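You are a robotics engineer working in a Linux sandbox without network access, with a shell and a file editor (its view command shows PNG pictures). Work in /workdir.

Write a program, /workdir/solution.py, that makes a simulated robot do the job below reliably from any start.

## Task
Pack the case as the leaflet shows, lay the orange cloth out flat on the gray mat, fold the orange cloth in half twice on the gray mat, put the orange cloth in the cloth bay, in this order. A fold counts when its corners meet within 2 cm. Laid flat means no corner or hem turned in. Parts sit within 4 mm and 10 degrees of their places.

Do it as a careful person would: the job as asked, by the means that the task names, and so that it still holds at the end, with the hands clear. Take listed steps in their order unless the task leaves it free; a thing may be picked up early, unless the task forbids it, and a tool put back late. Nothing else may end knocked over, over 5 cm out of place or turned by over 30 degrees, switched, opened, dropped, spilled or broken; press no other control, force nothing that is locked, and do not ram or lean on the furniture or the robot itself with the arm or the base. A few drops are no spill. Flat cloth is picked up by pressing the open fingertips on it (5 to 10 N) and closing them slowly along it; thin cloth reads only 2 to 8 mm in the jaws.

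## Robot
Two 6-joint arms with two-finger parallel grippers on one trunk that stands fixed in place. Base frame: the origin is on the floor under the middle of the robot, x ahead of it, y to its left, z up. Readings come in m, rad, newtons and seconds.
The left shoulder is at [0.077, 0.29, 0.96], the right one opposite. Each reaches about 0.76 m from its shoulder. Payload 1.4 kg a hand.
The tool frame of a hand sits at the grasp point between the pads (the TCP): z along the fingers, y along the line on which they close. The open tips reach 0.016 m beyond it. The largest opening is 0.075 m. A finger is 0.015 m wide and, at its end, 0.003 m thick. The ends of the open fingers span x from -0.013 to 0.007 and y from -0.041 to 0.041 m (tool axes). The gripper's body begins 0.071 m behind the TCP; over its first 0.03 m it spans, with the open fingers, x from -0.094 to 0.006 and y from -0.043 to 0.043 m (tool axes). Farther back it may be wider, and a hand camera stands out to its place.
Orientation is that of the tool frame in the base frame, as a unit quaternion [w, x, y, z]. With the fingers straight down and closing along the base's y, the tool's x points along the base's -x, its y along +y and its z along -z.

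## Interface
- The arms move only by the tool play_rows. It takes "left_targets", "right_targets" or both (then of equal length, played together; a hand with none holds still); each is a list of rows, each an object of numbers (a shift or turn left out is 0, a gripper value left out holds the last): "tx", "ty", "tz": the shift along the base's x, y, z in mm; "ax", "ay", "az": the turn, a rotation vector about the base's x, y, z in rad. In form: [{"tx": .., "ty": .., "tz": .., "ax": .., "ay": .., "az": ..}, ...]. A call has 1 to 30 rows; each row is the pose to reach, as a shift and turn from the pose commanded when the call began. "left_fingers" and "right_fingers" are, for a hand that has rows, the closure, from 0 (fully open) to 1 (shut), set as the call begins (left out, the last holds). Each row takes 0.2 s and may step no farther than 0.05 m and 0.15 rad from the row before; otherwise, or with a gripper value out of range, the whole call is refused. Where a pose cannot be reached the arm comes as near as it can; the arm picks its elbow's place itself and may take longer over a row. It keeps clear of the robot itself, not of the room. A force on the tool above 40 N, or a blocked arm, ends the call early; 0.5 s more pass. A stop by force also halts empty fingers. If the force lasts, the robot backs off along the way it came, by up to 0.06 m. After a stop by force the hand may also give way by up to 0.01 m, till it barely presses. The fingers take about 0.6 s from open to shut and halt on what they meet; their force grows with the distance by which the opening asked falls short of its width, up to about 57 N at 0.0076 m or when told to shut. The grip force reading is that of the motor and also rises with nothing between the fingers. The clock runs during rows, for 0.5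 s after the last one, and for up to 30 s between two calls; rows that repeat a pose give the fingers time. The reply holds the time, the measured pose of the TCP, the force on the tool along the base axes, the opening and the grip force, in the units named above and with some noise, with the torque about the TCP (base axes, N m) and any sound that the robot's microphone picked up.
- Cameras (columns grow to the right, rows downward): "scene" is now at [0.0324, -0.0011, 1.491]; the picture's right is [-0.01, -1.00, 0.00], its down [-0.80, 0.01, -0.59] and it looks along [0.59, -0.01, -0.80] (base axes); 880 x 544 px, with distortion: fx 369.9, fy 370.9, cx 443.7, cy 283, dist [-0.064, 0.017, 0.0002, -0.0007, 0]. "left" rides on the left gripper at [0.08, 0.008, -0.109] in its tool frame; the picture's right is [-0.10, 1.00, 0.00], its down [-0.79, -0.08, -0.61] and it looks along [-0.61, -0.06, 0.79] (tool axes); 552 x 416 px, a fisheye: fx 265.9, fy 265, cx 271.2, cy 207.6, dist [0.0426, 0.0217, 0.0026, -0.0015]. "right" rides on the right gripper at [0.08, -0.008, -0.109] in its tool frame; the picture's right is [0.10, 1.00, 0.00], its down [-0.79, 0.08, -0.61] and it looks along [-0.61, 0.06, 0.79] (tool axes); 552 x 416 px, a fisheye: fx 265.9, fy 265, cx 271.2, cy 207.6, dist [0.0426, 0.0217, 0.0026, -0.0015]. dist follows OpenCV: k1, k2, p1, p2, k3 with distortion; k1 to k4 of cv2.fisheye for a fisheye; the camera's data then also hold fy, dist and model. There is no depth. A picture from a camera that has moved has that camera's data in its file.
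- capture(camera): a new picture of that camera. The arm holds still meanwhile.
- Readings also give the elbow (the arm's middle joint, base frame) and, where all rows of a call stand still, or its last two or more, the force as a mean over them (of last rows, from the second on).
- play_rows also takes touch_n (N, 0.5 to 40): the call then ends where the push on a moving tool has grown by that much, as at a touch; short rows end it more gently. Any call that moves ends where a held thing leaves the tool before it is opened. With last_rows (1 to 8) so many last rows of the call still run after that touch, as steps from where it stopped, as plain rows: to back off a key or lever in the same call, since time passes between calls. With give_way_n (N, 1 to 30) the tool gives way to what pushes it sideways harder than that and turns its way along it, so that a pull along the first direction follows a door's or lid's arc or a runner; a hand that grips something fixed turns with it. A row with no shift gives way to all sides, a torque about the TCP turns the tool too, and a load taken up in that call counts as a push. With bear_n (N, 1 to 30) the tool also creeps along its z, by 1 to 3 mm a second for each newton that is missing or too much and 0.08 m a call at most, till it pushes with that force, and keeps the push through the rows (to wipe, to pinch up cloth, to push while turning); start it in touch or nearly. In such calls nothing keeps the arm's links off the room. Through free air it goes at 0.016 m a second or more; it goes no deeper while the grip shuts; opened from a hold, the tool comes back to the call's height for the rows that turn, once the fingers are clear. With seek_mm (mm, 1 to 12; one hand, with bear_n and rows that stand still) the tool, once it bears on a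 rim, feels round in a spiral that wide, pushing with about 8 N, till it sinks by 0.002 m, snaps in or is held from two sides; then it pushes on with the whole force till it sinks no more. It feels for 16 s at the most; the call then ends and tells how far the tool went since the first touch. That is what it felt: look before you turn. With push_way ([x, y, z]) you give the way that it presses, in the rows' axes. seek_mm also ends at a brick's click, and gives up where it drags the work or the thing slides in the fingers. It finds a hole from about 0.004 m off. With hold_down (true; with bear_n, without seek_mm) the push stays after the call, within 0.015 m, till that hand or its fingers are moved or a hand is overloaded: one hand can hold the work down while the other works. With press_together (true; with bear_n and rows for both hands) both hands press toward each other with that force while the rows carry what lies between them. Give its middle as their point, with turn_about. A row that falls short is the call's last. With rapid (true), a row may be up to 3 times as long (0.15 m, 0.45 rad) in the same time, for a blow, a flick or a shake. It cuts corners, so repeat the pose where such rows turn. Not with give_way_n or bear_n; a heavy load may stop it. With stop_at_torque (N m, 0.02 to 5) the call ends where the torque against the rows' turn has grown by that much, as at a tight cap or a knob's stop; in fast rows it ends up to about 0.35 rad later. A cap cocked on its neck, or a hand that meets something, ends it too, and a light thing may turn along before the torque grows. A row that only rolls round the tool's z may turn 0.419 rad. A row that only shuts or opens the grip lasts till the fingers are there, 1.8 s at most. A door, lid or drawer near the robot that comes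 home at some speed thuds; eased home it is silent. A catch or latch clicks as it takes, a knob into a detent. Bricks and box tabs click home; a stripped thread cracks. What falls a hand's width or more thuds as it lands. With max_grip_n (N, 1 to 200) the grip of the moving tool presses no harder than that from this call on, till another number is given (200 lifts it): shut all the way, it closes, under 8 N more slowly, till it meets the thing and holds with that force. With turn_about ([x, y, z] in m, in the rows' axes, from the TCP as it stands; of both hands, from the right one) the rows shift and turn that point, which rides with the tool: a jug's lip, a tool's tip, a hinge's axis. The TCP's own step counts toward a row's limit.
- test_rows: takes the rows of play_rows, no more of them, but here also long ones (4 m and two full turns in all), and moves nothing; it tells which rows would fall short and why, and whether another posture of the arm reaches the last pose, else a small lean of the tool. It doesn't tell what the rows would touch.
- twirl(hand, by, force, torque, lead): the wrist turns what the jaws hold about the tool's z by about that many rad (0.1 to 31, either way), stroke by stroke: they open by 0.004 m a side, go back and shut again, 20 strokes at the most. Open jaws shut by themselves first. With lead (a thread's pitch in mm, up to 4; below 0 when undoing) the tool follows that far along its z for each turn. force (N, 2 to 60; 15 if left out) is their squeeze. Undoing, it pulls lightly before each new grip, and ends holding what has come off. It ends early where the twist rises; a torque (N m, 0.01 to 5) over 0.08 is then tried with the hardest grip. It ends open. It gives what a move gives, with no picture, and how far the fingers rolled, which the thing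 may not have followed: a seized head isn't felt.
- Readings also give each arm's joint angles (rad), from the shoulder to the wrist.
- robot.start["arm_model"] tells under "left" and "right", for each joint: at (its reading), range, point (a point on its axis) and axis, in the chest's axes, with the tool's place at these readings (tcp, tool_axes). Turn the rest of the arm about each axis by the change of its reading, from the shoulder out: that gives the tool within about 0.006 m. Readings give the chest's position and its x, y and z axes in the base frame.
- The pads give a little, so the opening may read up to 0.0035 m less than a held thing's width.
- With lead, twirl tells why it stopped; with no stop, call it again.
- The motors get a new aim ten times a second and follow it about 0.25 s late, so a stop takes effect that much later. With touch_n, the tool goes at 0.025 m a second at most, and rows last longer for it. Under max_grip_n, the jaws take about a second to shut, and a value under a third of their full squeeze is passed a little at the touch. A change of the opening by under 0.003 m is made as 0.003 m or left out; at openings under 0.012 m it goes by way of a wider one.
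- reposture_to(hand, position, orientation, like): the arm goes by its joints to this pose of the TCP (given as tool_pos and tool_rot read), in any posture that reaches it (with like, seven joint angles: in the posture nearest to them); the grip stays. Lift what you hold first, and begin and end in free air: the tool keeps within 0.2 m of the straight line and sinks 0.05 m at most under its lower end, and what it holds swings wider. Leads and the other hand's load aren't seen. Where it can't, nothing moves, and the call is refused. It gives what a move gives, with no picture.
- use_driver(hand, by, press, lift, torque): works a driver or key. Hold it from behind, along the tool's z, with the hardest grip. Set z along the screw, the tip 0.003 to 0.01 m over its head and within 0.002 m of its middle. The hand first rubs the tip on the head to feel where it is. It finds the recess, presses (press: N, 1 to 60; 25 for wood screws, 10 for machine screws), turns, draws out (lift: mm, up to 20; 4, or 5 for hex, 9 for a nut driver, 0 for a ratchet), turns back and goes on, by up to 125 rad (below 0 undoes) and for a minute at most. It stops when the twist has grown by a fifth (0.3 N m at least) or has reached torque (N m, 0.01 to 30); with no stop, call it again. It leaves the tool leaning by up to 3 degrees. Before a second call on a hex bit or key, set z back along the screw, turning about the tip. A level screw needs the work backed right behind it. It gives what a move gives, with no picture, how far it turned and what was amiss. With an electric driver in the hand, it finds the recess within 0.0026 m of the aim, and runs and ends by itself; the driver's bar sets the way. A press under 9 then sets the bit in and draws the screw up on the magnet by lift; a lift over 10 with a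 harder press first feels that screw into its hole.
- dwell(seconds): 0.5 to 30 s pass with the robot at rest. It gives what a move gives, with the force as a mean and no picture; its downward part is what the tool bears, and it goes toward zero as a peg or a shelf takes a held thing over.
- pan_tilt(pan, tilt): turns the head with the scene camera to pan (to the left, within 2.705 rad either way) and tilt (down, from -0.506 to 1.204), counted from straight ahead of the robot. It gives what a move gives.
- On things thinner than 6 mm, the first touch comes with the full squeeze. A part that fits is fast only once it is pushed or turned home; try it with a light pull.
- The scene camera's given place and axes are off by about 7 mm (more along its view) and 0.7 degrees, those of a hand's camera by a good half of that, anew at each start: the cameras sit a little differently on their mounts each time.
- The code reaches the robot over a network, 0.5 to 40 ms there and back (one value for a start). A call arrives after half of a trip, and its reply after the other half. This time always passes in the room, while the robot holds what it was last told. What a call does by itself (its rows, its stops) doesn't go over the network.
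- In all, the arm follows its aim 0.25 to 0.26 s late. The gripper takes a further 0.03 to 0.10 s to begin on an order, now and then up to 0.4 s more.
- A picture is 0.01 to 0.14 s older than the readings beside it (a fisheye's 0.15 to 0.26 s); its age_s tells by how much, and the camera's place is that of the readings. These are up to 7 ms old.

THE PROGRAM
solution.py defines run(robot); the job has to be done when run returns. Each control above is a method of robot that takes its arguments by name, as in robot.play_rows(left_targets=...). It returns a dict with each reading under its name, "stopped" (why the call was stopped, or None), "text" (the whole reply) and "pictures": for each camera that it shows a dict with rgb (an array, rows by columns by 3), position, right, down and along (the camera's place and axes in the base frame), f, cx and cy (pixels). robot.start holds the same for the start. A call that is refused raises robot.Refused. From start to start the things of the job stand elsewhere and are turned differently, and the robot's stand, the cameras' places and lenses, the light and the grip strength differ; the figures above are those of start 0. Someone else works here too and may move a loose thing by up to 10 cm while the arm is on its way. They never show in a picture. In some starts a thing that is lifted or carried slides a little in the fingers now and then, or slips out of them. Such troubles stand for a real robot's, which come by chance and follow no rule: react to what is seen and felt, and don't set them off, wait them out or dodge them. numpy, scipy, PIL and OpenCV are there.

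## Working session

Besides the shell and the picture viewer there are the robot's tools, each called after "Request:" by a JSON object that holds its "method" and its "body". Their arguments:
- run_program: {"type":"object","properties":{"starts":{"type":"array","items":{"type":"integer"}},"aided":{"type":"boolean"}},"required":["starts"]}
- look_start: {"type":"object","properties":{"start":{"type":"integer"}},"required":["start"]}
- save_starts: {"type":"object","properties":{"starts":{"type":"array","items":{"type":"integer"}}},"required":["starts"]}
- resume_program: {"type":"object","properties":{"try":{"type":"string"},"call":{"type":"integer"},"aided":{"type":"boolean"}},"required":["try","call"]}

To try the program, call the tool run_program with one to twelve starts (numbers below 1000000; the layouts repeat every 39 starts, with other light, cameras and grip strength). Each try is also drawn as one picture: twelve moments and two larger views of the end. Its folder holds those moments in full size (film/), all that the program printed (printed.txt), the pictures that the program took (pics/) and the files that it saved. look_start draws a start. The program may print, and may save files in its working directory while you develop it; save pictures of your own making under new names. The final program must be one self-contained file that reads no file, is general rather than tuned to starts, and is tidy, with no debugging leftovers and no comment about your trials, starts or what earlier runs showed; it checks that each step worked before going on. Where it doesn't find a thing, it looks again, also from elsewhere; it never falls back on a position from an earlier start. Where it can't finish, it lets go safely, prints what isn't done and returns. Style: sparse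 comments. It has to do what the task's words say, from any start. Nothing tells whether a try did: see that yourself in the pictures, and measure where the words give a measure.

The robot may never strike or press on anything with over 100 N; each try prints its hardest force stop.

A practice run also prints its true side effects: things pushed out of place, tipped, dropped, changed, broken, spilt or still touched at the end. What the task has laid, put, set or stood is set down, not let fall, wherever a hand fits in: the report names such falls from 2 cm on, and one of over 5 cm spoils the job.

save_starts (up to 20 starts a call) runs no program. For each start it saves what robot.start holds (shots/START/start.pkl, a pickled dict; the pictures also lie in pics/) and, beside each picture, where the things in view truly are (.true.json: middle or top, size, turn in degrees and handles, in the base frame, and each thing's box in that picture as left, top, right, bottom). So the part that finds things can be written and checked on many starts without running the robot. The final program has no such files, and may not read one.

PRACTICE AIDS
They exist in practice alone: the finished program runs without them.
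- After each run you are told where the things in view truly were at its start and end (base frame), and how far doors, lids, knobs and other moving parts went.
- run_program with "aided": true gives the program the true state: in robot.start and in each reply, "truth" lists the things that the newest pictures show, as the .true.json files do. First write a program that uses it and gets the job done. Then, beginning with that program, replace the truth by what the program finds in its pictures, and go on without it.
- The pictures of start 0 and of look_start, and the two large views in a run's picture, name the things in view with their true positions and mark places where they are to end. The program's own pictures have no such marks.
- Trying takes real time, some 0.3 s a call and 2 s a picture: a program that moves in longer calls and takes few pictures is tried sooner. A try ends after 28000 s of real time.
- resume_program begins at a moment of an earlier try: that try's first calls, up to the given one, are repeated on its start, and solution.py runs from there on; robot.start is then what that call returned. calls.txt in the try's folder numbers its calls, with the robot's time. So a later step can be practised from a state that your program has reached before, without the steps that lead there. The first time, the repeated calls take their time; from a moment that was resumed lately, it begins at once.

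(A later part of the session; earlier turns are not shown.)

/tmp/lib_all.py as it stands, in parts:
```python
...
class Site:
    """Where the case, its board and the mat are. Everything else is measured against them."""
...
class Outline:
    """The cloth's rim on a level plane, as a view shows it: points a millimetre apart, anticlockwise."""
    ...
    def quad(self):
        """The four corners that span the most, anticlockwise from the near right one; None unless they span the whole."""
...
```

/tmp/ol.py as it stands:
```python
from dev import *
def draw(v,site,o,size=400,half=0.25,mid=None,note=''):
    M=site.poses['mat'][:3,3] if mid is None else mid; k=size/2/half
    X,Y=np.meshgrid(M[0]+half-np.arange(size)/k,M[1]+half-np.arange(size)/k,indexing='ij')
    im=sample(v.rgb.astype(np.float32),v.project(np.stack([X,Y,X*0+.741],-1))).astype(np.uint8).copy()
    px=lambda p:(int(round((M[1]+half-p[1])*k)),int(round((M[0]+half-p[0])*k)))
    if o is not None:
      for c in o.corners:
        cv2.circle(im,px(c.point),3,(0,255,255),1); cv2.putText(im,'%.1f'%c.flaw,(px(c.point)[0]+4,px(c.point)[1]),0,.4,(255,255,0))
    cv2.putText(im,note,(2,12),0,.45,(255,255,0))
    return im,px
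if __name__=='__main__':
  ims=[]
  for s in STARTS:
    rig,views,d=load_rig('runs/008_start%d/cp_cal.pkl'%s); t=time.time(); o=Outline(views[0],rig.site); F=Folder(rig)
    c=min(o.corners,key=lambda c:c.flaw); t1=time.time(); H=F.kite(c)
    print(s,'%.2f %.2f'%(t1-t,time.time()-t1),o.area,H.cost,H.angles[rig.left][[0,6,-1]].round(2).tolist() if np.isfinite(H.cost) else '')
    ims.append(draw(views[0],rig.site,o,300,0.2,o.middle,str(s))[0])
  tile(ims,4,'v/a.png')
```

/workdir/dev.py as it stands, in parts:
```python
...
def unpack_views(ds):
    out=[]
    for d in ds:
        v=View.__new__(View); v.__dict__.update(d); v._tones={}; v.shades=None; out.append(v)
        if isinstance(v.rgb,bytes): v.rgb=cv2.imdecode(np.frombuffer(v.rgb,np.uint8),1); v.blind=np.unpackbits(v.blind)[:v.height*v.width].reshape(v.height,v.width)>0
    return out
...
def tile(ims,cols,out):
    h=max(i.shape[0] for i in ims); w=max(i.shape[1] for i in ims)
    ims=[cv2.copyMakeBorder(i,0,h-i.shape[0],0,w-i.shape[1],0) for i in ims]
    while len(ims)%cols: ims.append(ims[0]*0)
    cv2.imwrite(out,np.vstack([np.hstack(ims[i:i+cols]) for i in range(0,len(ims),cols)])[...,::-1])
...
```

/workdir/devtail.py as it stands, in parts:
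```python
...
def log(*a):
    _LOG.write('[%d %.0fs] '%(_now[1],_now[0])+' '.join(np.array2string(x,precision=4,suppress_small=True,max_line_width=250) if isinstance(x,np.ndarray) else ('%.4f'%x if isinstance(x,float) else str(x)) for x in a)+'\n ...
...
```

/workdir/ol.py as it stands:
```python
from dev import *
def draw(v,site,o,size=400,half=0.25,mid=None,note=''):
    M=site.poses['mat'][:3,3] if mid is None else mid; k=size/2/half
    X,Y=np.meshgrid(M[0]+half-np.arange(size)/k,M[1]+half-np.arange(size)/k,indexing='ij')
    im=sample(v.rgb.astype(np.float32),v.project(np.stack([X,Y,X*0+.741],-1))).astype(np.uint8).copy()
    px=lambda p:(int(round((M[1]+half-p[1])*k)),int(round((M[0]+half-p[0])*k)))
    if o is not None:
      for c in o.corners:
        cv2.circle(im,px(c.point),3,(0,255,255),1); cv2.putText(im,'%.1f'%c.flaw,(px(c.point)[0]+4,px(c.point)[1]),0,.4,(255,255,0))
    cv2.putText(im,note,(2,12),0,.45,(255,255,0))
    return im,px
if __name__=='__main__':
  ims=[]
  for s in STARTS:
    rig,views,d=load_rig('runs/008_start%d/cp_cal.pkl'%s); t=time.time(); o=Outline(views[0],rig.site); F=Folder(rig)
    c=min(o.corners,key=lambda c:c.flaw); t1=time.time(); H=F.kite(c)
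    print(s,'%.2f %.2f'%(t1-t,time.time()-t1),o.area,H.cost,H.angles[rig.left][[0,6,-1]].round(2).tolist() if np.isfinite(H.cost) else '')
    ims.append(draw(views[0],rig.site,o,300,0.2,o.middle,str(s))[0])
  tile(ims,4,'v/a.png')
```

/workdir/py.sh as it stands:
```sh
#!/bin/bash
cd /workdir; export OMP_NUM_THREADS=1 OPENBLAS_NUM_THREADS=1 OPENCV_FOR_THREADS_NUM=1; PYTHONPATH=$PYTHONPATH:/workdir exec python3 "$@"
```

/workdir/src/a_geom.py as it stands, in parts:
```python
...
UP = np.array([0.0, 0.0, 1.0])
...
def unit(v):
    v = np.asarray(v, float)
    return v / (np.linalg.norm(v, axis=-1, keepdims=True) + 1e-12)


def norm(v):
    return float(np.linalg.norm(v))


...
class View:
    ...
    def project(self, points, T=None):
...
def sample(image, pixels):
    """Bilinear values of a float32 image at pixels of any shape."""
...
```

```bash
cd /workdir; for s in 58 59 62 52; do echo == $s; awk '/checkpoint flat/{f=1} f' runs/054_start$s/log.txt | grep -v "change\|passing\|MEET\|pressed" | cut -c1-200 | tail -36; done
```

```text
== 58
[475 779s] late TRUE open 0.4900 top 0.8020 corners [[-146, 76, 2], [-144, -182, 2], [-80, -187, 40], [-80, 76, 39]]
[475 779s]    misses {'left': [0.0, -0.0], 'right': [-0.0, -0.0]}
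[476 782s]   carried left 0.0016 49.8000 miss [ 2.  -2.9  3.5] F [1.2 0.9 3.2]
[476 782s]   carried right 0.0016 50.1000 miss [0.  0.4 3. ] F [ 0.2 -0.4  1.9]
[483 795s]  TRUE open 0.4700 top 0.7630 corners [[-164, 76, 2], [-137, -189, 1], [-110, -187, 2], [-161, 72, 3]]
[483 795s] area 0.480 1(-134,-191 a88 f0.3) x(-15,-185 a86 f0.5) x(-37,86 a89 f0.3) 0(-165,72 a89 f0.3) [118 272 128 265]
[483 795s] checkpoint f1 call 483
[483 795s] press [('left', [-75, -173], [0.12, 0.0, -0.02], [0.12, 0.0, 0.7])] cost 0.0197
[494 816s]   shut left 0.0036 12.6000
[495 816s] shut TRUE open 0.4500 top 0.7650 corners [[-164, 74, 2], [-135, -187, 1], [-110, -184, 7], [-160, 70, 3]]
[497 819s]   carried left 0.0035 12.1000 miss [-1.6  1.7 -3.8] F [ 3.2 -1.9 -0.7]
[498 819s]    extent [-142.     6.5]
[498 819s] top TRUE open 0.2800 top 0.8590 corners [[-164, 82, 2], [-159, -35, 89], [-132, -35, 109], [-161, 79, 3]]
[499 822s]   carried left 0.0035 12.0000 miss [-1.1 -0.2  0.1] F [-0.6 -0.4  2.1]
[500 822s]    extent [-129.2    6.7]
[500 822s] arrived TRUE open 0.2600 top 0.7870 corners [[-164, 82, 2], [-163, 52, 15], [-136, 62, 34], [-164, 80, 4]]
[501 823s]   carried left 0.0035 11.6000 miss [ 0.7  0.4 -0.7] F [-2.5 -1.4  1. ]
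[502 823s]    extent [-117.7    7. ]
[502 823s] arrived TRUE open 0.2400 top 0.7860 corners [[-164, 83, 2], [-164, 66, 26], [-135, 76, 37], [-164, 81, 5]]
[503 825s]   carried left 0.0035 11.5000 miss [ 1.1  1.  -1.5] F [-0.6 -0.5  0.8]
[507 831s]   carried left 0.0235 0.2000 miss [-1.  -1.  -1.7] F [ 2.7 -1.4 -1.2]
[511 838s]  TRUE open 0.2500 top 0.7640 corners [[-165, 83, 3], [-171, 75, 10], [-135, 90, 8], [-165, 81, 4]]
[511 838s] area 0.246 x(-154,-41 a97 f0.8) x(-21,-29 a90 f0.4) x(-32,89 a122 f2.5) x(-53,103 a124 f2.6) 1(-170,76 a95 f0.8) [133 119 138 119]
[511 838s] press [('left', [-147, 64], [-0.5, 0.0, 0.0], [-0.5, 0.0, 0.0])] cost 0.0000
[520 852s]  TRUE open 0.2500 top 0.7640 corners [[-165, 83, 3], [-173, 75, 4], [-134, 90, 6], [-166, 81, 4]]
[520 852s] area 0.247 x(-154,-42 a95 f0.8) x(-21,-29 a90 f0.4) x(-32,89 a122 f2.4) x(-53,102 a125 f2.7) 1(-172,75 a94 f0.7) [133 119 141 119]
[520 852s] checkpoint f2 call 520
[520 852s] press [('right', [-70, -24], [0.12, 0.3, -0.16], [0.0, 0.15, 0.0]), ('left', [-140, 59], [0.6, -0.15, 0.6], [0.6, -0.15, 0.6])] cost 0.2433
[532 875s]   shut right 0.0083 25.8000
[533 875s] shut TRUE open 0.2500 top 0.7660 corners [[-169, 81, 3], [-174, 72, 6], [-138, 90, 7], [-170, 79, 4]]
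[535 880s]   carried right 0.0083 25.8000 miss [-1.4  0.  -5.9] F [ 4.6  2.8 -1.1]
[536 883s]   carried right 0.0083 25.6000 miss [ 1.3 -2.   3.8] F [-2.8  0.5  2.9]
[544 900s] bay TRUE open 0.2600 top 0.7780 corners [[12, -239, 16], [6, -252, 20], [49, -244, 20], [12, -239, 17]]
[544 900s] in bay 0.2422 [-0.0684 -0.0602] [0.0764 0.0839] [0.1247 0.1294 0.1305 0.1273]
[544 900s] END
[544 900s] wall 2871.5838
== 59
[575 896s]   carried left 0.0015 52.2000 miss [-0.1  2.9 -1.8] F [ 2.8 -0.2 -1.1]
[575 896s]   carried right 0.0015 51.8000 miss [ 0.5 -1.2 -2.3] F [ 3.7  2.  -0.4]
[576 896s] late TRUE open 0.4900 top 0.8050 corners [[-41, 115, 44], [-45, -151, 41], [-106, -149, 1], [-100, 110, 1]]
[576 896s]    misses {'left': [-0.0, 1.0], 'right': [-0.0, -1.0]}
[577 899s]   carried left 0.0015 52.2000 miss [-2.  -0.2 -0.3] F [ 0.7 -0.2  1.5]
[577 899s]   carried right 0.0015 52.0000 miss [ 0.4  0.5 -0.3] F [-1.  -2.5  1.8]
[584 908s]  TRUE open 0.5000 top 0.7510 corners [[-111, 112, 2], [-123, -150, 2], [-132, -149, 1], [-114, 111, 1]]
[584 908s] area 0.491 2(-133,-148 a87 f0.3) x(-1,-160 a90 f0.2) x(17,109 a85 f0.5) 3(-115,111 a85 f0.6) [132 270 132 260]
[584 908s] checkpoint f1 call 584
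[584 908s] press [('left', [-71, -139], [-0.07, 0.0, -0.02], [-0.07, 0.0, 0.7])] cost 0.0197
[595 930s]   shut left 0.0034 14.7000
[596 930s] shut TRUE open 0.4600 top 0.7570 corners [[-111, 112, 1], [-112, -148, 4], [-121, -145, 1], [-114, 111, 1]]
[598 933s]   carried left 0.0034 13.5000 miss [ 0.6  2.6 -3.4] F [ 5.5 -1.4 -1.1]
[599 933s]    extent [-137.6    0.9]
[599 933s] top TRUE open 0.2700 top 0.8530 corners [[-111, 113, 1], [-109, -5, 110], [-117, -2, 105], [-113, 112, 1]]
[600 936s]   carried left 0.0034 14.4000 miss [ 1.   1.2 -1.3] F [-1.7 -0.7  1.3]
[601 936s]    extent [-123.6    2.9]
[601 936s] arrived TRUE open 0.2400 top 0.7810 corners [[-111, 114, 5], [-100, 76, 41], [-109, 79, 35], [-113, 113, 1]]
[602 938s]   carried left 0.0034 14.2000 miss [2.8 0.7 0.1] F [ 0.2 -0.9  1.1]
[606 944s]   carried left 0.0243 0.0000 miss [-1.5 -1.4 -0.8] F [ 3.  -1.8 -1. ]
[610 950s]  TRUE open 0.2600 top 0.7640 corners [[-113, 114, 4], [-102, 117, 14], [-110, 109, 13], [-114, 112, 1]]
[610 950s] area 0.257 x(-122,-12 a95 f0.6) x(14,-26 a86 f1.1) x(26,104 a91 f1.1) 0(-114,113 a103 f1.5) [137 131 141 126]
[610 950s] press [('left', [-94, 96], [-0.7, 0.0, 0.0], [-0.7, 0.0, 0.0])] cost 0.0000
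[619 964s]  TRUE open 0.2600 top 0.7630 corners [[-114, 114, 3], [-103, 118, 10], [-111, 109, 9], [-114, 113, 1]]
[619 964s] area 0.258 x(-122,-13 a94 f0.6) x(15,-26 a84 f1.3) x(26,104 a90 f1.0) 0(-114,115 a98 f1.5) [138 132 141 128]
[619 964s] checkpoint f2 call 619
[619 964s] press [('right', [-36, -12], [-0.08, 0.15, -0.16], [0.0, 0.0, 0.0]), ('left', [-87, 90], [0.6, 0.0, 0.45], [0.6, 0.0, 0.45])] cost 0.0724
[627 977s]   STOP stopped in row 1 (right hand): the force on the tool passed its limit at 40 N (the readings are from after the stop); the commanded pose is now the measured one
[631 985s]   shut right 0.0015 52.3000
[632 985s] shut TRUE open 0.2400 top 0.7650 corners [[-118, 118, 3], [-108, 122, 11], [-114, 111, 11], [-118, 117, 1]]
[634 990s]   carried right 0.0015 52.1000 miss [-0.8  3.1 -3.6] F [ 3.   2.9 -0.5]
[635 993s]   carried right 0.0015 52.3000 miss [-1.3  2.9  3.7] F [-4.6 -0.1 -0.1]
[643 1010s] bay TRUE open 0.2600 top 0.7730 corners [[0, -232, 17], [13, -231, 26], [-3, -254, 22], [1, -233, 14]]
[643 1010s] in bay 0.2681 [-0.0725 -0.0521] [0.0705 0.0899] [0.1309 0.1285 0.1308 0.1402]
[643 1010s] END
[643 1010s] wall 3075.0145
== 62
[336 560s]    misses {'left': [-8.0, -11.0], 'right': [-5.0, -9.0]}
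[337 562s]   carried left 0.0017 49.8000 miss [-0.3  1.2 -1.2] F [ 3.7  0.3 -1.6]
[337 562s]   carried right 0.0017 49.7000 miss [ 1.  -2.  -2.6] F [ 3.   2.6 -0.3]
[338 562s] late TRUE open 0.5100 top 0.8050 corners [[4, 68, 40], [-51, 65, 10], [-59, -188, 1], [8, -191, 41]]
[338 562s]    misses {'left': [3.0, -2.0], 'right': [-5.0, -1.0]}
[339 566s]   carried left 0.0017 50.0000 miss [-0.4  0.5 -0.1] F [-0.3  0.8  1.8]
[339 566s]   carried right 0.0017 49.7000 miss [-0.3  0.7  1.5] F [0.4 0.6 2.3]
[346 578s]  TRUE open 0.4600 top 0.7610 corners [[-68, 66, 5], [-65, 69, 5], [-79, -190, 1], [-74, -187, 3]]
[346 578s] area 0.474 2(-79,-189 a88 f0.3) x(49,-200 a87 f0.3) x(55,70 a96 f0.6) 1(-67,69 a89 f0.5) [128 270 122 259]
[346 578s] checkpoint f1 call 346
[346 578s] press [('left', [-17, -180], [-0.05, 0.0, -0.02], [-0.05, 0.0, 0.7])] cost 0.0197
[357 600s]   shut left 0.0025 15.5000
[358 600s] shut TRUE open 0.4200 top 0.7660 corners [[-67, 66, 5], [-64, 69, 5], [-62, -191, 5], [-56, -186, 9]]
[360 604s]   carried left 0.0023 15.3000 miss [-1.6  1.2 -3. ] F [ 3.2 -1.8 -0.5]
[361 604s]    extent [-117.9    7.1]
[361 604s] top TRUE open 0.2500 top 0.8650 corners [[-68, 72, 5], [-64, 75, 5], [-58, -74, 108], [-54, -64, 107]]
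[362 606s]   carried left 0.0023 15.6000 miss [ 0.3  1.8 -0.4] F [-2.3 -1.8  1.5]
[363 606s]    extent [-113.8    7.1]
[363 606s] arrived TRUE open 0.2400 top 0.7900 corners [[-69, 73, 5], [-65, 75, 5], [-50, 16, 44], [-47, 25, 43]]
[364 608s]   carried left 0.0025 16.0000 miss [1.1 1.3 0.1] F [1.1 1.2 2.2]
[368 614s]   carried left 0.0246 0.0000 miss [-2.  -1.6 -1.7] F [ 2.6 -2.7 -1.2]
[372 620s]  TRUE open 0.2500 top 0.7620 corners [[-73, 72, 4], [-65, 75, 5], [-71, 66, 13], [-70, 69, 11]]
[372 620s] area 0.241 x(-63,-56 a83 f0.8) x(68,-50 a82 f1.0) x(62,83 a78 f1.0) 0(-71,73 a93 f0.6) [131 133 133 130]
[372 620s] press [('left', [-51, 57], [-0.7, 0.0, 0.0], [-0.7, 0.0, 0.0])] cost 0.0000
[381 634s]  TRUE open 0.2500 top 0.7620 corners [[-75, 72, 4], [-65, 75, 4], [-72, 67, 8], [-72, 69, 7]]
[381 634s] area 0.242 x(-62,-55 a84 f0.5) x(68,-50 a82 f1.0) x(60,83 a81 f0.7) 0(-73,73 a94 f0.7) [131 133 134 129]
[381 634s] checkpoint f2 call 381
[381 634s] press [('right', [21, -43], [0.07, 0.3, -0.16], [0.0, 0.0, 0.0]), ('left', [-45, 50], [0.6, -0.15, 0.6], [0.6, -0.15, 0.6])] cost 0.1677
[393 657s]   shut right 0.0017 50.2000
[394 657s] shut TRUE open 0.2100 top 0.7710 corners [[-77, 70, 5], [-67, 74, 5], [-74, 63, 10], [-73, 67, 8]]
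[396 661s]   carried right 0.0017 50.2000 miss [-1.9  0.7 -3.7] F [ 2.8  3.5 -0.2]
[397 664s]   carried right 0.0017 50.3000 miss [0.2 0.7 3. ] F [-0.3  0.2 -0.3]
[405 682s] bay TRUE open 0.2600 top 0.7790 corners [[5, -235, 21], [15, -234, 20], [3, -258, 19], [14, -239, 23]]
[405 682s] in bay 0.2615 [-0.0631 -0.0565] [0.0791 0.0886] [0.1278 0.1327 0.1338 0.1367]
[405 682s] END
[405 682s] wall 1974.9380
== 52
[402 596s] late TRUE open 0.5100 top 0.8030 corners [[-101, 167, 1], [-97, -97, 2], [-37, -100, 39], [-34, 164, 42]]
[402 596s]    misses {'left': [-2.0, 2.0], 'right': [2.0, -1.0]}
[403 599s]   carried left 0.0021 7.3000 miss [-0.1 -0.3  0.3] F [ 0.7 -0.2  2. ]
[403 599s]   carried right 0.0021 13.4000 miss [-0.2  1.2  1.8] F [ 0.5 -0.4  1.7]
[410 608s]  TRUE open 0.4900 top 0.7520 corners [[-121, 165, 1], [-111, -96, 1], [-109, -99, 2], [-112, 163, 2]]
[410 608s] area 0.501 2(-110,-98 a88 f0.3) x(15,-99 a92 f0.3) x(13,172 a85 f0.5) 0(-119,164 a89 f0.2) [126 272 133 263]
[410 608s] checkpoint f1 call 410
[410 608s] press [('left', [-50, -84], [0.03, 0.0, -0.02], [0.03, 0.0, 0.7])] cost 0.0197
[421 629s]   shut left 0.0021 55.1000
[422 629s] shut TRUE open 0.4600 top 0.7630 corners [[-119, 164, 1], [-91, -96, 1], [-91, -99, 1], [-111, 161, 2]]
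[424 632s]   carried left 0.0021 54.7000 miss [-1.2 -0.2 -2.6] F [ 3.1 -1.1 -0.3]
[425 632s]    extent [-139.4   -1.1]
[425 632s] top TRUE open 0.2700 top 0.8590 corners [[-119, 164, 1], [-109, 49, 98], [-114, 55, 92], [-111, 162, 2]]
[426 635s]   carried left 0.0021 55.0000 miss [ 0.2  0.5 -0.4] F [-1.4 -1.3  1.2]
[427 635s]    extent [-127.3   -1.1]
[427 635s] arrived TRUE open 0.2500 top 0.7910 corners [[-119, 164, 1], [-110, 142, 34], [-118, 144, 35], [-112, 163, 2]]
[428 636s]   carried left 0.0021 55.1000 miss [ 0.3 -0.  -0.6] F [-1.5 -1.8  2.1]
[429 636s]    extent [-126.4   -0.4]
[429 636s] arrived TRUE open 0.2400 top 0.7910 corners [[-119, 164, 1], [-110, 143, 35], [-118, 144, 36], [-112, 163, 2]]
[430 638s]   carried left 0.0021 54.9000 miss [ 0.3 -0.1 -0.2] F [-0.9 -0.6  2.9]
[434 643s]   carried left 0.0243 0.1000 miss [-0.7 -1.8 -1.6] F [ 2.4 -1.6 -0.9]
[438 650s]  TRUE open 0.2600 top 0.7620 corners [[-119, 165, 1], [-117, 166, 8], [-119, 175, 8], [-116, 163, 3]]
[438 650s] area 0.251 x(-115,37 a88 f0.9) x(18,43 a85 f0.6) x(11,179 a83 f1.3) 2(-118,176 a90 f0.3) [134 136 129 138]
[438 650s] press [('left', [-100, 157], [-0.8, 0.0, 0.0], [-0.8, 0.0, 0.0])] cost 0.0000
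[447 664s]  TRUE open 0.2600 top 0.7600 corners [[-119, 165, 1], [-118, 166, 6], [-120, 175, 6], [-116, 164, 3]]
[447 664s] area 0.252 x(-114,37 a90 f0.9) x(18,43 a85 f0.6) x(9,179 a87 f0.5) 2(-117,176 a92 f0.2) [133 136 127 138]
[447 664s] checkpoint f2 call 447
[447 664s] press [('right', [-30, 50], [0.04, 0.15, -0.16], [0.0, 0.0, 0.0]), ('left', [-93, 150], [0.6, -0.15, 0.45], [0.6, -0.15, 0.45])] cost 0.0841
[459 685s]   shut right 0.0078 24.5000
[460 685s] shut TRUE open 0.2500 top 0.7600 corners [[-120, 164, 1], [-119, 163, 6], [-122, 174, 6], [-117, 163, 3]]
[462 690s]   carried right 0.0078 24.9000 miss [ 0.7 -0.6 -4.4] F [ 0.4  0.5 -0.9]
[463 694s]   carried right 0.0078 24.7000 miss [-0.6 -0.6  2.8] F [-5.1  1.3  0.9]
[471 711s] bay TRUE open 0.2600 top 0.7730 corners [[6, -241, 14], [8, -251, 19], [10, -237, 21], [8, -243, 16]]
[471 711s] in bay 0.2529 [-0.0661 -0.0582] [0.0767 0.0836] [0.1326 0.129  0.1392 0.137 ]
[471 711s] END
[471 711s] wall 2080.8796
```

```bash
cd /workdir; grep -n "\] area\|DO \|BRUSH" runs/054_start63/log.txt | cut -c1-230 | tail -42; cat osheet.py
```

```text
210:[256 372s] area 0.265 x(-25,-99 a86 f1.3) 2(16,-41 a85 f0.5) x(-15,94 a158 f5.0) x(-26,127 a134 f3.3) x(-69,146 a83 f1.1) x(-95,15 a155 f9.9) 3(-147,-18 a89 f0.4) [146  71 207 182]
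215:[258 372s] DO lay 2.0377 
235:[284 422s] area 0.435 2(153,-153 a91 f0.7) x(170,59 a133 f3.7) x(180,81 a125 f2.2) x(158,119 a108 f1.1) x(-14,15 a116 f1.7) 
239:[286 422s] DO drag 4.2588 
245:[298 452s] area 0.399 2(15,-186 a90 f0.2) x(53,-174 a135 f2.6) x(174,-1 a129 f2.7) x(192,20 a122 f1.9) x(180,62 a107 f1.2) x(-12,19 a113 f1.6) [272  43 197 207]
249:[301 458s] DO lay -1.0868 
270:[326 495s] area 0.416 2(-168,-140 a57 f4.1) x(-8,80 a158 f8.6) x(3,144 a78 f1.5) x(-180,104 a111 f1.5) [272  65 188 245]
273:[328 495s] DO fetch 0.2978
281:[347 534s] area 0.290 2(-87,-12 a54 f4.6) x(21,40 a133 f6.2) x(90,61 a80 f1.2) x(-7,199 a95 f1.3) 
286:[350 541s] DO lay 2.3171 
307:[376 586s] area 0.406 x(-168,-155 a35 f7.7) x(-4,71 a155 f5.9) x(-4,126 a73 f2.6) x(-171,94 a91 f0.3) [280  55 170 250]
312:[378 586s] DO drag 8.5827 
319:[390 621s] area 0.343 x(3,-167 a92 f0.6) x(47,-212 a34 f8.7) x(122,-235 a88 f1.0) 0(3,34 a55 f4.0) 
323:[393 628s] DO lay 1.9609 
345:[419 674s] area 0.833 x(-182,-141 a100 f1.2) 2(62,-154 a68 f3.0) x(49,91 a77 f2.2) x(-158,89 a122 f5.7) 0(-183,95 a78 f2.0) [245 246 232 236]
357:[430 693s] area 0.913 x(-130,-139 a109 f2.0) 2(121,-165 a85 f0.5) 1(112,99 a83 f0.8) 0(-138,93 a88 f0.4) [253 265 251 233]
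369:[441 711s] area 0.933 x(-143,-153 a105 f1.4) 2(119,-168 a84 f0.7) 1(105,92 a83 f0.9) 0(-151,83 a92 f0.5) [263 261 256 237]
381:[452 730s] area 0.936 x(-149,-156 a108 f1.4) 2(114,-173 a84 f0.7) 1(101,87 a82 f0.8) 0(-155,79 a94 f0.6) [264 261 256 235]
387:[454 730s] DO lay 3.4583 
407:[477 772s] area 0.872 x(-87,-110 a112 f1.7) 2(154,-141 a85 f0.9) 1(149,119 a93 f0.9) 0(-87,123 a94 f0.5) [243 261 236 234]
408:[477 772s] BRUSH [-0.0828 -0.114 ] [-0.0029 -0.0092 -0.    ] 0.1726 1
418:[488 791s] area 0.856 x(-91,-114 a97 f0.9) 2(154,-141 a85 f0.8) 1(147,118 a90 f0.7) 0(-95,109 a94 f0.5) [247 260 243 223]
419:[488 791s] BRUSH [-0.0939  0.0951] [-0.0231 -0.0016 -0.    ] 1.5824 1
429:[499 815s] area 0.858 x(-90,-115 a99 f1.2) 2(154,-141 a86 f0.7) 1(142,119 a92 f0.6) 0(-99,110 a88 f0.4) [246 261 241 225]
430:[499 815s] BRUSH [-0.085  -0.0218] [-0.0313  0.0009 -0.    ] 1.1538 1
440:[510 834s] area 0.879 x(-92,-119 a102 f1.2) 2(154,-140 a86 f0.7) 1(134,118 a93 f0.7) 0(-108,109 a88 f0.4) [247 259 242 229]
452:[521 854s] area 0.907 x(-134,-131 a109 f1.3) 2(117,-141 a90 f0.5) 1(89,115 a94 f0.6) 0(-150,104 a92 f0.6) [253 258 240 236]
464:[532 874s] area 0.914 x(-139,-131 a113 f1.5) 2(113,-141 a90 f0.4) 1(85,114 a95 f0.7) 0(-157,104 a91 f0.5) [252 257 242 236]
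476:[543 894s] area 0.910 x(-144,-138 a111 f1.4) 2(110,-144 a88 f0.6) 1(78,112 a91 f0.5) 0(-162,97 a91 f0.5) [254 259 241 236]
480:[545 894s] DO lay 2.3488 OVER
500:[568 930s] area 0.587 x(-61,-133 a90 f0.3) 2(16,-143 a144 f6.5) x(105,-97 a116 f1.7) 0(96,138 a94 f0.7) x(-51,133 a88 f0.3) [170 236 148 267]
504:[570 930s] DO lay 2.8982 
524:[593 975s] area 0.881 2(-84,-171 a85 f0.6) x(169,-129 a117 f2.1) 0(156,101 a94 f0.5) 1(-69,92 a83 f1.0) [256 231 225 263]
536:[604 997s] area 0.930 2(-133,-167 a86 f0.3) x(118,-94 a116 f1.8) 0(80,134 a96 f0.5) 1(-165,98 a86 f0.5) [262 231 248 267]
548:[615 1015s] area 0.926 2(-132,-153 a86 f0.4) x(115,-126 a89 f1.1) 0(113,120 a99 f1.0) 1(-136,112 a84 f0.7) [249 247 249 266]
560:[626 1033s] area 0.944 2(-128,-155 a89 f0.3) x(120,-133 a124 f3.2) x(130,-121 a125 f3.1) 0(117,124 a89 f0.4) 1(-133,109 a86 f0.4) [250 257 251 265]
564:[628 1033s] DO lay 0.2888 
584:[651 1071s] area 0.872 2(-181,-149 a99 f2.2) x(40,-147 a126 f3.2) x(51,-134 a131 f3.3) 0(58,108 a91 f0.3) 1(-180,106 a91 f0.3) [222 256 238 256]
585:[651 1071s] BRUSH [-0.1831 -0.1483] [-0.0072 -0.0038 -0.    ] inf None
586:[651 1071s] BRUSH [ 0.0428 -0.1432] [ 0.0093 -0.0067 -0.    ] 0.3226 1
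596:[662 1090s] area 0.858 2(-178,-154 a102 f2.2) x(45,-161 a118 f3.1) x(58,-150 a115 f2.5) 0(64,88 a89 f0.4) 1(-175,101 a89 f0.2) [237 239 240 255]
597:[662 1090s] BRUSH [0.0637 0.0847] [ 0.0258  0.0056 -0.    ] 0.3367 1
# osheet.py out cols size run[:calls] ...  top-down scene views with outline corners and true corners
from ol import *
import re,ast
out,cols,size=sys.argv[1],int(sys.argv[2]),int(sys.argv[3]); ims=[]
for a in sys.argv[4:]:
    run,_,calls=a.partition(':'); run='runs/'+run; V=pickle.load(open(run+'/views.pkl','rb')); site=Site.__new__(Site); site.__dict__.update(V.pop('site')); txt=open(run+'/log.txt').read()
    for n in ([int(c) for c in calls.split(',')] if calls else [n for n in V if not V[n]['fisheye']]):
        v=unpack_views([V[n]])[0]; o=Outline(v,site); m=re.search(r'\[%d \d+s\].*TRUE open (\S+) top \S+ corners (.*)'%n,txt)
        half=float(os.environ.get('HALF',0.25)); mid=o.middle if 'HALF' in os.environ and o.area>0.001 else None
        im,px=draw(v,site,None if 'NOC' in os.environ else o,size,half,mid,note='%s:%d %s'%(run.split('start')[-1],n,m[1][:4] if m else ''))
        if m:
            for k,c in enumerate(ast.literal_eval(m[2])): p=px(apply(site.poses['mat'],vec(*c)/1000)); cv2.drawMarker(im,p,(0,0,255),0,6); cv2.putText(im,str(k),(p[0]-10,p[1]+12),0,.4,(80,80,255))
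        ims.append(im)
    while not calls and len(ims)%cols: ims.append(ims[0]*0)
tile(ims,cols,out)
```

```bash
cd /workdir; NOC=1 HALF=0.17 ./py.sh osheet.py v/a.png 4 380 054_start63:419,452,477,543,568,593,626,651 054_start58:467,483,520 054_start52:410; cat > /tmp/stw.py <<'EOF'
import sys,re,glob,ast,numpy as np
for d in sorted(glob.glob('runs/05[0-9]*')):
    order=None;st=0
    for l in open(d+'/log.txt'):
        m=re.match(r'\[(\d+) \d+s\] (.*?) ?TRUE open (\S+) top \S+ corners (.*)',l)
        if m:
            c=np.array(ast.literal_eval(m[4])); last=c
            if st==1 and m[2].strip()=='bay' and order is not None:
                r=c[order]-c[order[0]]; print('%4.1f@%2d'%w,d[5:],'dRT',(r-r0)[2,:2],'dRB',(r-r0)[3,:2],'spread %d -> %d'%(s0,np.linalg.norm(c[:,None]-c,axis=2).max()),stop); st=0
        elif 'checkpoint flat' in l:
            k=np.argsort(last[:,0]); near=k[:2][np.argsort(last[k[:2],1])]; far=k[2:][np.argsort(last[k[2:],1])]; order=[far[1],near[1],near[0],far[0]]
        elif 'checkpoint f2' in l and order is not None: st=1; stop=''; r0=last[order]-last[order[0]]; s0=np.linalg.norm(last[:,None]-last,axis=2).max()
        elif st and 'STOP' in l: stop='STOP'
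        elif st and '  shut' in l: x=l.split(); w=(float(x[-2])*1000,float(x[-1]))
EOF
python3 /tmp/stw.py | sort -n
```

```text
 1.5@52 054_start59 dRT [ 1 -3] dRB [ -7 -17] spread 15 -> 28 STOP
 1.6@50 050_start37 dRT [5 2] dRB [-16 -51] spread 13 -> 57 
 1.7@50 054_start62 dRT [6 1] dRB [ -5 -16] spread 11 -> 26 
 1.9@56 050_start38 dRT [1 0] dRB [ 3 -2] spread 13 -> 11 STOP
 2.0@53 053_start8 dRT [ 2 -2] dRB [ 8 -2] spread 18 -> 17 
 2.0@55 050_start28 dRT [-5 -4] dRB [-17 -19] spread 19 -> 25 
 2.0@56 053_start4 dRT [ 0 -8] dRB [ -9 -10] spread 24 -> 17 
 2.1@49 050_start34 dRT [-1 -3] dRB [-3 -6] spread 18 -> 22 
 2.1@51 054_start54 dRT [ 4 -8] dRB [  1 -12] spread 15 -> 17 
 2.1@55 052_start13 dRT [ 2 -2] dRB [ 4 -9] spread 15 -> 14 
 2.1@55 054_start55 dRT [0 1] dRB [-2 -5] spread 15 -> 19 
 2.1@57 053_start7 dRT [0 5] dRB [-4 -5] spread 22 -> 15 STOP
 2.2@56 053_start1 dRT [ 0 -4] dRB [ -9 -10] spread 21 -> 13 STOP
 2.2@56 053_start1 dRT [2 0] dRB [ 3 -6] spread 9 -> 14 
 2.2@57 052_start11 dRT [-2 -3] dRB [-11  -8] spread 25 -> 15 
 2.2@58 053_start11 dRT [0 0] dRB [-8 -8] spread 37 -> 31 
 2.3@11 054_start57 dRT [ 2 -3] dRB [-3 -4] spread 12 -> 16 
 2.3@20 052_start6 dRT [ 7 -9] dRB [ 7 -9] spread 23 -> 17 STOP
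 2.3@51 050_start49 dRT [ -7 -12] dRB [ -2 -14] spread 16 -> 20 STOP
 2.4@50 053_start35 dRT [ 2 -5] dRB [-1 -3] spread 21 -> 19 
 2.6@ 6 050_start51 dRT [-1 -7] dRB [ -1 -13] spread 17 -> 22 
 2.7@ 8 050_start42 dRT [ 2 -3] dRB [ -1 -24] spread 13 -> 27 
 2.7@12 052_start9 dRT [ 2 -4] dRB [ 1 -8] spread 11 -> 13 
 2.7@15 053_start32 dRT [ 7 -3] dRB [ 5 -3] spread 10 -> 11 
 2.8@ 7 050_start48 dRT [  2 -11] dRB [  4 -11] spread 19 -> 17 STOP
 2.9@19 052_start3 dRT [ 9 -4] dRB [ 5 -3] spread 19 -> 20 
 3.2@ 6 054_start56 dRT [ 7 -3] dRB [ 7 -2] spread 16 -> 15 
 3.8@ 6 050_start36 dRT [ -1 -11] dRB [ -2 -16] spread 13 -> 18 
 7.1@30 052_start15 dRT [ 4 -3] dRB [-1 -8] spread 16 -> 14 
 7.2@30 054_start60 dRT [-1 -6] dRB [  1 -10] spread 14 -> 12 STOP
 7.4@40 052_start25 dRT [ 0 -4] dRB [ -4 -12] spread 11 -> 14 
 7.4@40 054_start53 dRT [ 6 -5] dRB [ 0 -9] spread 13 -> 16 STOP
 7.6@39 052_start12 dRT [  2 -17] dRB [ -2 -23] spread 17 -> 27 
 7.8@24 054_start52 dRT [ 5 -6] dRB [  1 -11] spread 12 -> 14 
 8.1@22 053_start19 dRT [ 6 -3] dRB [  3 -10] spread 12 -> 12 STOP
 8.2@28 054_start61 dRT [ 3 -5] dRB [ -2 -14] spread 10 -> 14 
 8.3@25 054_start58 dRT [  6 -12] dRB [ 2 -5] spread 41 -> 43 Traceback (most recent call last):
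  File "/workdir/osheet.py", line 8, in <module>
    v=unpack_views([V[n]])[0]; o=Outline(v,site); m=re.search(r'\[%d \d+s\].*TRUE open (\S+) top \S+ corners (.*)'%n,txt)
                    ~^^^
KeyError: 467
```

View /workdir/v/a.png

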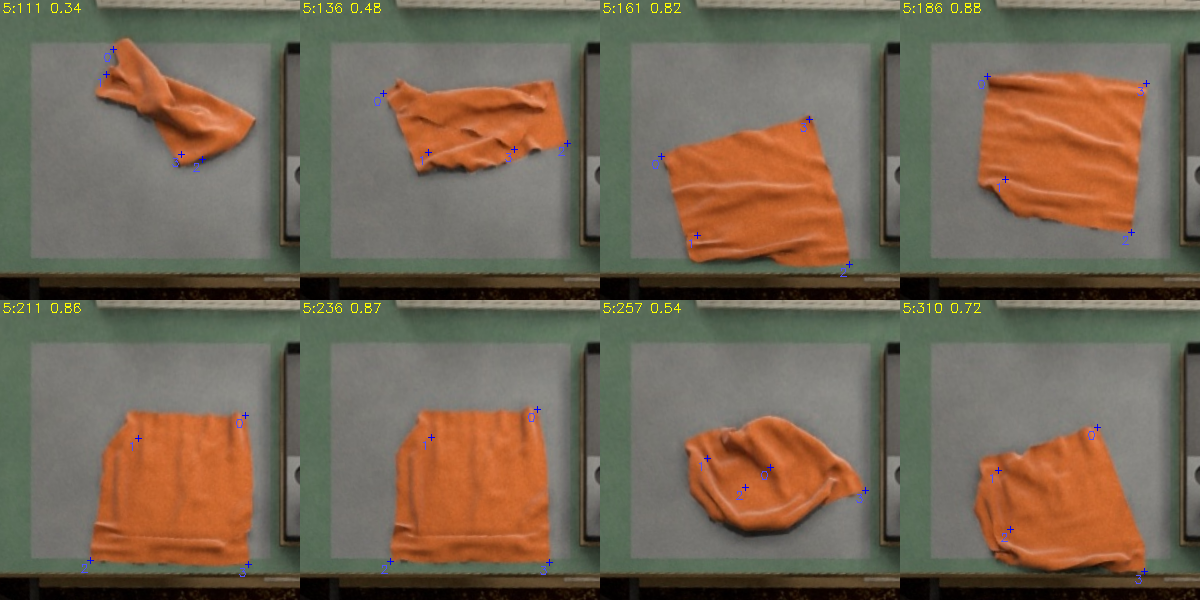

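```bash
cd /workdir; NOC=1 HALF=0.17 ./py.sh osheet.py v/a.png 4 380 054_start63:419,452,477,543,568,593,626,651 054_start58:483,520 054_start52:410 054_start59:584; grep -n "TRUE" runs/054_start63/log.txt | tail -22 | cut -c1-160
```

```text
344:[419 674s]  TRUE open 0.8200 top 0.7600 corners [[-185, 91, 1], [38, 90, 15], [58, -158, 10], [-183, -131, 1]]
356:[430 693s]  TRUE open 0.9000 top 0.7560 corners [[-139, 92, 1], [107, 98, 10], [119, -165, 6], [-130, -128, 1]]
368:[441 711s]  TRUE open 0.9200 top 0.7510 corners [[-152, 82, 1], [100, 90, 10], [116, -168, 7], [-136, -139, 1]]
380:[452 730s]  TRUE open 0.9200 top 0.7500 corners [[-157, 78, 1], [95, 85, 10], [111, -173, 7], [-135, -143, 1]]
395:[463 748s] shut TRUE open 0.8900 top 0.7550 corners [[-150, 78, 2], [89, 85, 1], [90, -180, 1], [-127, -143, 1]]
406:[477 772s]  TRUE open 0.8800 top 0.7530 corners [[-89, 122, 2], [151, 120, 1], [154, -143, 1], [-76, -98, 1]]
417:[488 791s]  TRUE open 0.8600 top 0.7520 corners [[-98, 108, 2], [148, 118, 1], [154, -142, 1], [-78, -100, 1]]
428:[499 815s]  TRUE open 0.8600 top 0.7520 corners [[-98, 110, 2], [144, 120, 1], [155, -142, 1], [-78, -100, 1]]
439:[510 834s]  TRUE open 0.8800 top 0.7520 corners [[-108, 108, 1], [135, 119, 1], [155, -142, 1], [-81, -105, 1]]
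451:[521 854s]  TRUE open 0.9000 top 0.7510 corners [[-152, 102, 2], [90, 116, 1], [119, -143, 1], [-120, -118, 1]]
463:[532 874s]  TRUE open 0.9100 top 0.7510 corners [[-159, 102, 2], [86, 115, 1], [113, -144, 1], [-124, -118, 1]]
475:[543 894s]  TRUE open 0.9100 top 0.7510 corners [[-164, 95, 2], [79, 112, 1], [110, -147, 1], [-128, -125, 1]]
488:[554 907s] shut TRUE open 0.8700 top 0.7550 corners [[-153, 105, 2], [66, 110, 1], [97, -150, 0], [-125, -117, 1]]
499:[568 930s]  TRUE open 0.6000 top 0.7560 corners [[99, 137, 1], [27, 115, 3], [18, -146, 4], [92, -84, 9]]
512:[579 948s] shut TRUE open 0.5500 top 0.7560 corners [[86, 138, 0], [40, 115, 3], [31, -140, 8], [93, -83, 2]]
523:[593 975s]  TRUE open 0.8800 top 0.7520 corners [[157, 104, 1], [-72, 91, 6], [-81, -172, 1], [148, -122, 4]]
535:[604 997s]  TRUE open 0.9300 top 0.7500 corners [[81, 136, 1], [-166, 96, 1], [-133, -168, 1], [96, -89, 5]]
547:[615 1015s]  TRUE open 0.9300 top 0.7540 corners [[114, 121, 1], [-138, 109, 1], [-131, -155, 1], [104, -115, 3]]
559:[626 1033s]  TRUE open 0.9400 top 0.7520 corners [[118, 125, 1], [-134, 107, 1], [-128, -158, 1], [113, -120, 6]]
572:[637 1047s] shut TRUE open 0.8800 top 0.7530 corners [[103, 126, 1], [-122, 105, 1], [-108, -158, 0], [102, -118, 6]]
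583:[651 1071s]  TRUE open 0.8800 top 0.7580 corners [[58, 108, 1], [-182, 105, 1], [-183, -155, 7], [35, -133, 6]]
595:[662 1090s]  TRUE open 0.8600 top 0.7540 corners [[65, 88, 1], [-176, 100, 1], [-175, -162, 1], [45, -147, 14]]
```

View /workdir/v/a.png

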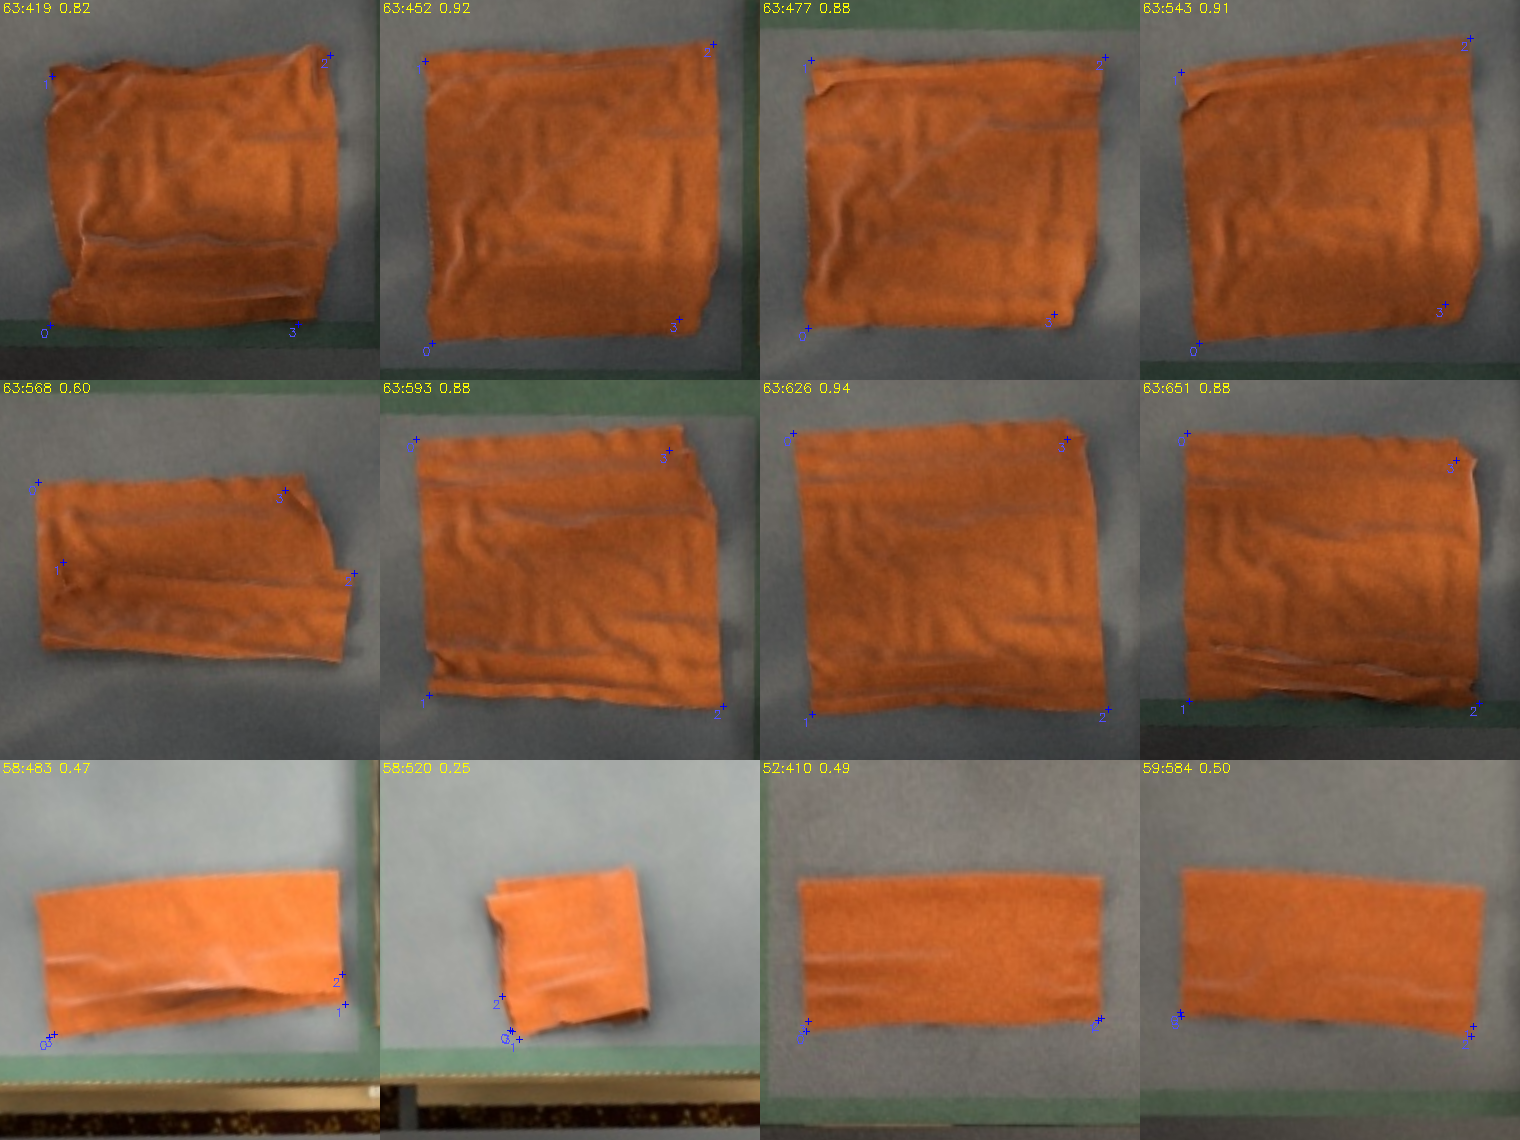

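```bash
cd /workdir; sed -n 1,40p src/e_find.py | grep -n "def shades" -A16; grep -n "def shades" -A16 src/*.py | head -30; grep -n "def from_above" -A10 src/*.py; cat > /tmp/band.py <<'EOF'
from dev import *
import re,ast
rows=[]
for d in sorted(glob.glob('runs/04[5-9]_*')+glob.glob('runs/05*_*')):
    if not os.path.exists(d+'/views.pkl'): continue
    L=open(d+'/log.txt').read().split('\n'); st=0; V=None
    for i,l in enumerate(L):
        m=re.match(r'\[(\d+) \d+s\] (.*?) ?TRUE open (\S+) top \S+ corners (.*)',l)
        if m: last=np.array(ast.literal_eval(m[4])); call=int(m[1])
        if 'checkpoint flat' in l:
            k=np.argsort(last[:,0]); near=k[:2][np.argsort(last[k[:2],1])]; far=k[2:][np.argsort(last[k[2:],1])]; order=[far[1],near[1],near[0],far[0]]; st=1
        elif 'SETBACK' in l: st=0
        elif st and '] area' in l:
            st=0
            if V is None: V=pickle.load(open(d+'/views.pkl','rb')); site=Site.__new__(Site); site.__dict__.update(V['site'])
            if call not in V: continue
            v=unpack_views([V[call]])[0]; o=Outline(v,site); q=o.quad()
            if not q: continue
            c=last[order]; a,b=q[3].point,q[0].point; u=unit(b-a); n=np.cross(UP,u)
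            P=a+np.arange(-0.006,0.06,0.001)[::-1,None,None]*n+np.linspace(-0.02,1.02,280)[None,:,None]*(b-a)
            im=sample(v.rgb.astype(np.float32),v.project(P))
            rows.append((d[5:].replace('_start',':'),c[1]-c[0],c[2]-c[3],im))
pickle.dump(rows,open('/tmp/band.pkl','wb'))
ims=[]
for name,l,r,im in sorted(rows,key=lambda x:-max(norm(x[1]),norm(x[2]))):
    g=im[...,0]+im[...,1]; g=np.clip(128+400*(g/np.median(g[:25,20:-20])-1),0,255).astype(np.uint8)
    g=np.dstack([g]*3); g=np.ascontiguousarray(cv2.resize(g,None,fx=1.3,fy=1.3))
    cv2.putText(g,'%s L%d,%d R%d,%d'%(name,l[0],l[2],r[0],r[2]),(8,12),0,.42,(255,0,0)); ims.append(cv2.copyMakeBorder(g,0,3,0,3,0))
tile(ims,4,'v/b.png'); print(len(ims))
EOF
timeout 550 ./py.sh /tmp/band.py
```

```text
27:def shades(view, site):
28-    """The picture in the measures of PAINTS, balanced on the fixtures; how likely it is bare ground; and the room."""
29-    if view.shades is None:
30-        log = np.log(cv2.GaussianBlur(view.rgb.astype(np.float32), (0, 0), 0.8) + 8)
31-        image = np.dstack([log.mean(2), log[..., 0] - log[..., 1], log[..., 2] - log[..., 1]])
32-        pixels = np.dstack(np.meshgrid(np.arange(1.5, view.width, 4), np.arange(1.5, view.height, 4)))
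33-        points, rim = view.on_plane(pixels, TABLE_Z), view.on_plane(pixels, RIM_Z)
34-        beyond = ~site.on_table(points)
35-        ground = np.select([site.within("case", rim, CASE_HALF) | site.within("case", points, CASE_HALF),
36-                            site.within("board", points, BOARD_HALF), site.within("mat", points, MAT_HALF)], [3, 1, 2])
37-        known = view.sees(pixels) & ~beyond & (apply(inverse(site.poses["case"]), points)[..., 0] < 0.18)
38-        cast = sample(image, pixels[known]) - np.array([PAINTS[name][:3] for name in GROUNDS])[ground[known]]
39-        if np.any(cast[:, 1] < 0.35):
40-            image -= np.median(cast[cast[:, 1] < 0.35], 0)
src/e_find.py:27:def shades(view, site):
src/e_find.py-28-    """The picture in the measures of PAINTS, balanced on the fixtures; how likely it is bare ground; and the room."""
src/e_find.py-29-    if view.shades is None:
src/e_find.py-30-        log = np.log(cv2.GaussianBlur(view.rgb.astype(np.float32), (0, 0), 0.8) + 8)
src/e_find.py-31-        image = np.dstack([log.mean(2), log[..., 0] - log[..., 1], log[..., 2] - log[..., 1]])
src/e_find.py-32-        pixels = np.dstack(np.meshgrid(np.arange(1.5, view.width, 4), np.arange(1.5, view.height, 4)))
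src/e_find.py-33-        points, rim = view.on_plane(pixels, TABLE_Z), view.on_plane(pixels, RIM_Z)
src/e_find.py-34-        beyond = ~site.on_table(points)
src/e_find.py-35-        ground = np.select([site.within("case", rim, CASE_HALF) | site.within("case", points, CASE_HALF),
src/e_find.py-36-                            site.within("board", points, BOARD_HALF), site.within("mat", points, MAT_HALF)], [3, 1, 2])
src/e_find.py-37-        known = view.sees(pixels) & ~beyond & (apply(inverse(site.poses["case"]), points)[..., 0] < 0.18)
src/e_find.py-38-        cast = sample(image, pixels[known]) - np.array([PAINTS[name][:3] for name in GROUNDS])[ground[known]]
src/e_find.py-39-        if np.any(cast[:, 1] < 0.35):
src/e_find.py-40-            image -= np.median(cast[cast[:, 1] < 0.35], 0)
src/e_find.py-41-
src/e_find.py-42-        def enlarged(mask):
src/e_find.py-43-            return cv2.resize(cv2.dilate(mask.astype(np.float32), np.ones((3, 3))), (view.width, view.height))
src/b_edges.py:150:def from_above(view, image, z, xs, ys):
src/b_edges.py-151-    """The image redrawn on a level plane, and which of those points the view sees."""
src/b_edges.py-152-    X, Y = np.meshgrid(xs, ys, indexing="ij")
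src/b_edges.py-153-    pixels = view.project(np.stack([X, Y, np.full_like(X, z)], -1))
src/b_edges.py-154-    return sample(image, pixels), view.sees(pixels)
src/b_edges.py-155-
src/b_edges.py-156-
src/b_edges.py-157-def find_flat(view, edges):
src/b_edges.py-158-    """The place and turn on the table at which a flat body's edges fit best."""
src/b_edges.py-159-    step, pad = 0.004, 75
src/b_edges.py-160-    xs, ys = np.arange(-0.15, 1.05, step), np.arange(-0.95, 0.95, step)
80
```

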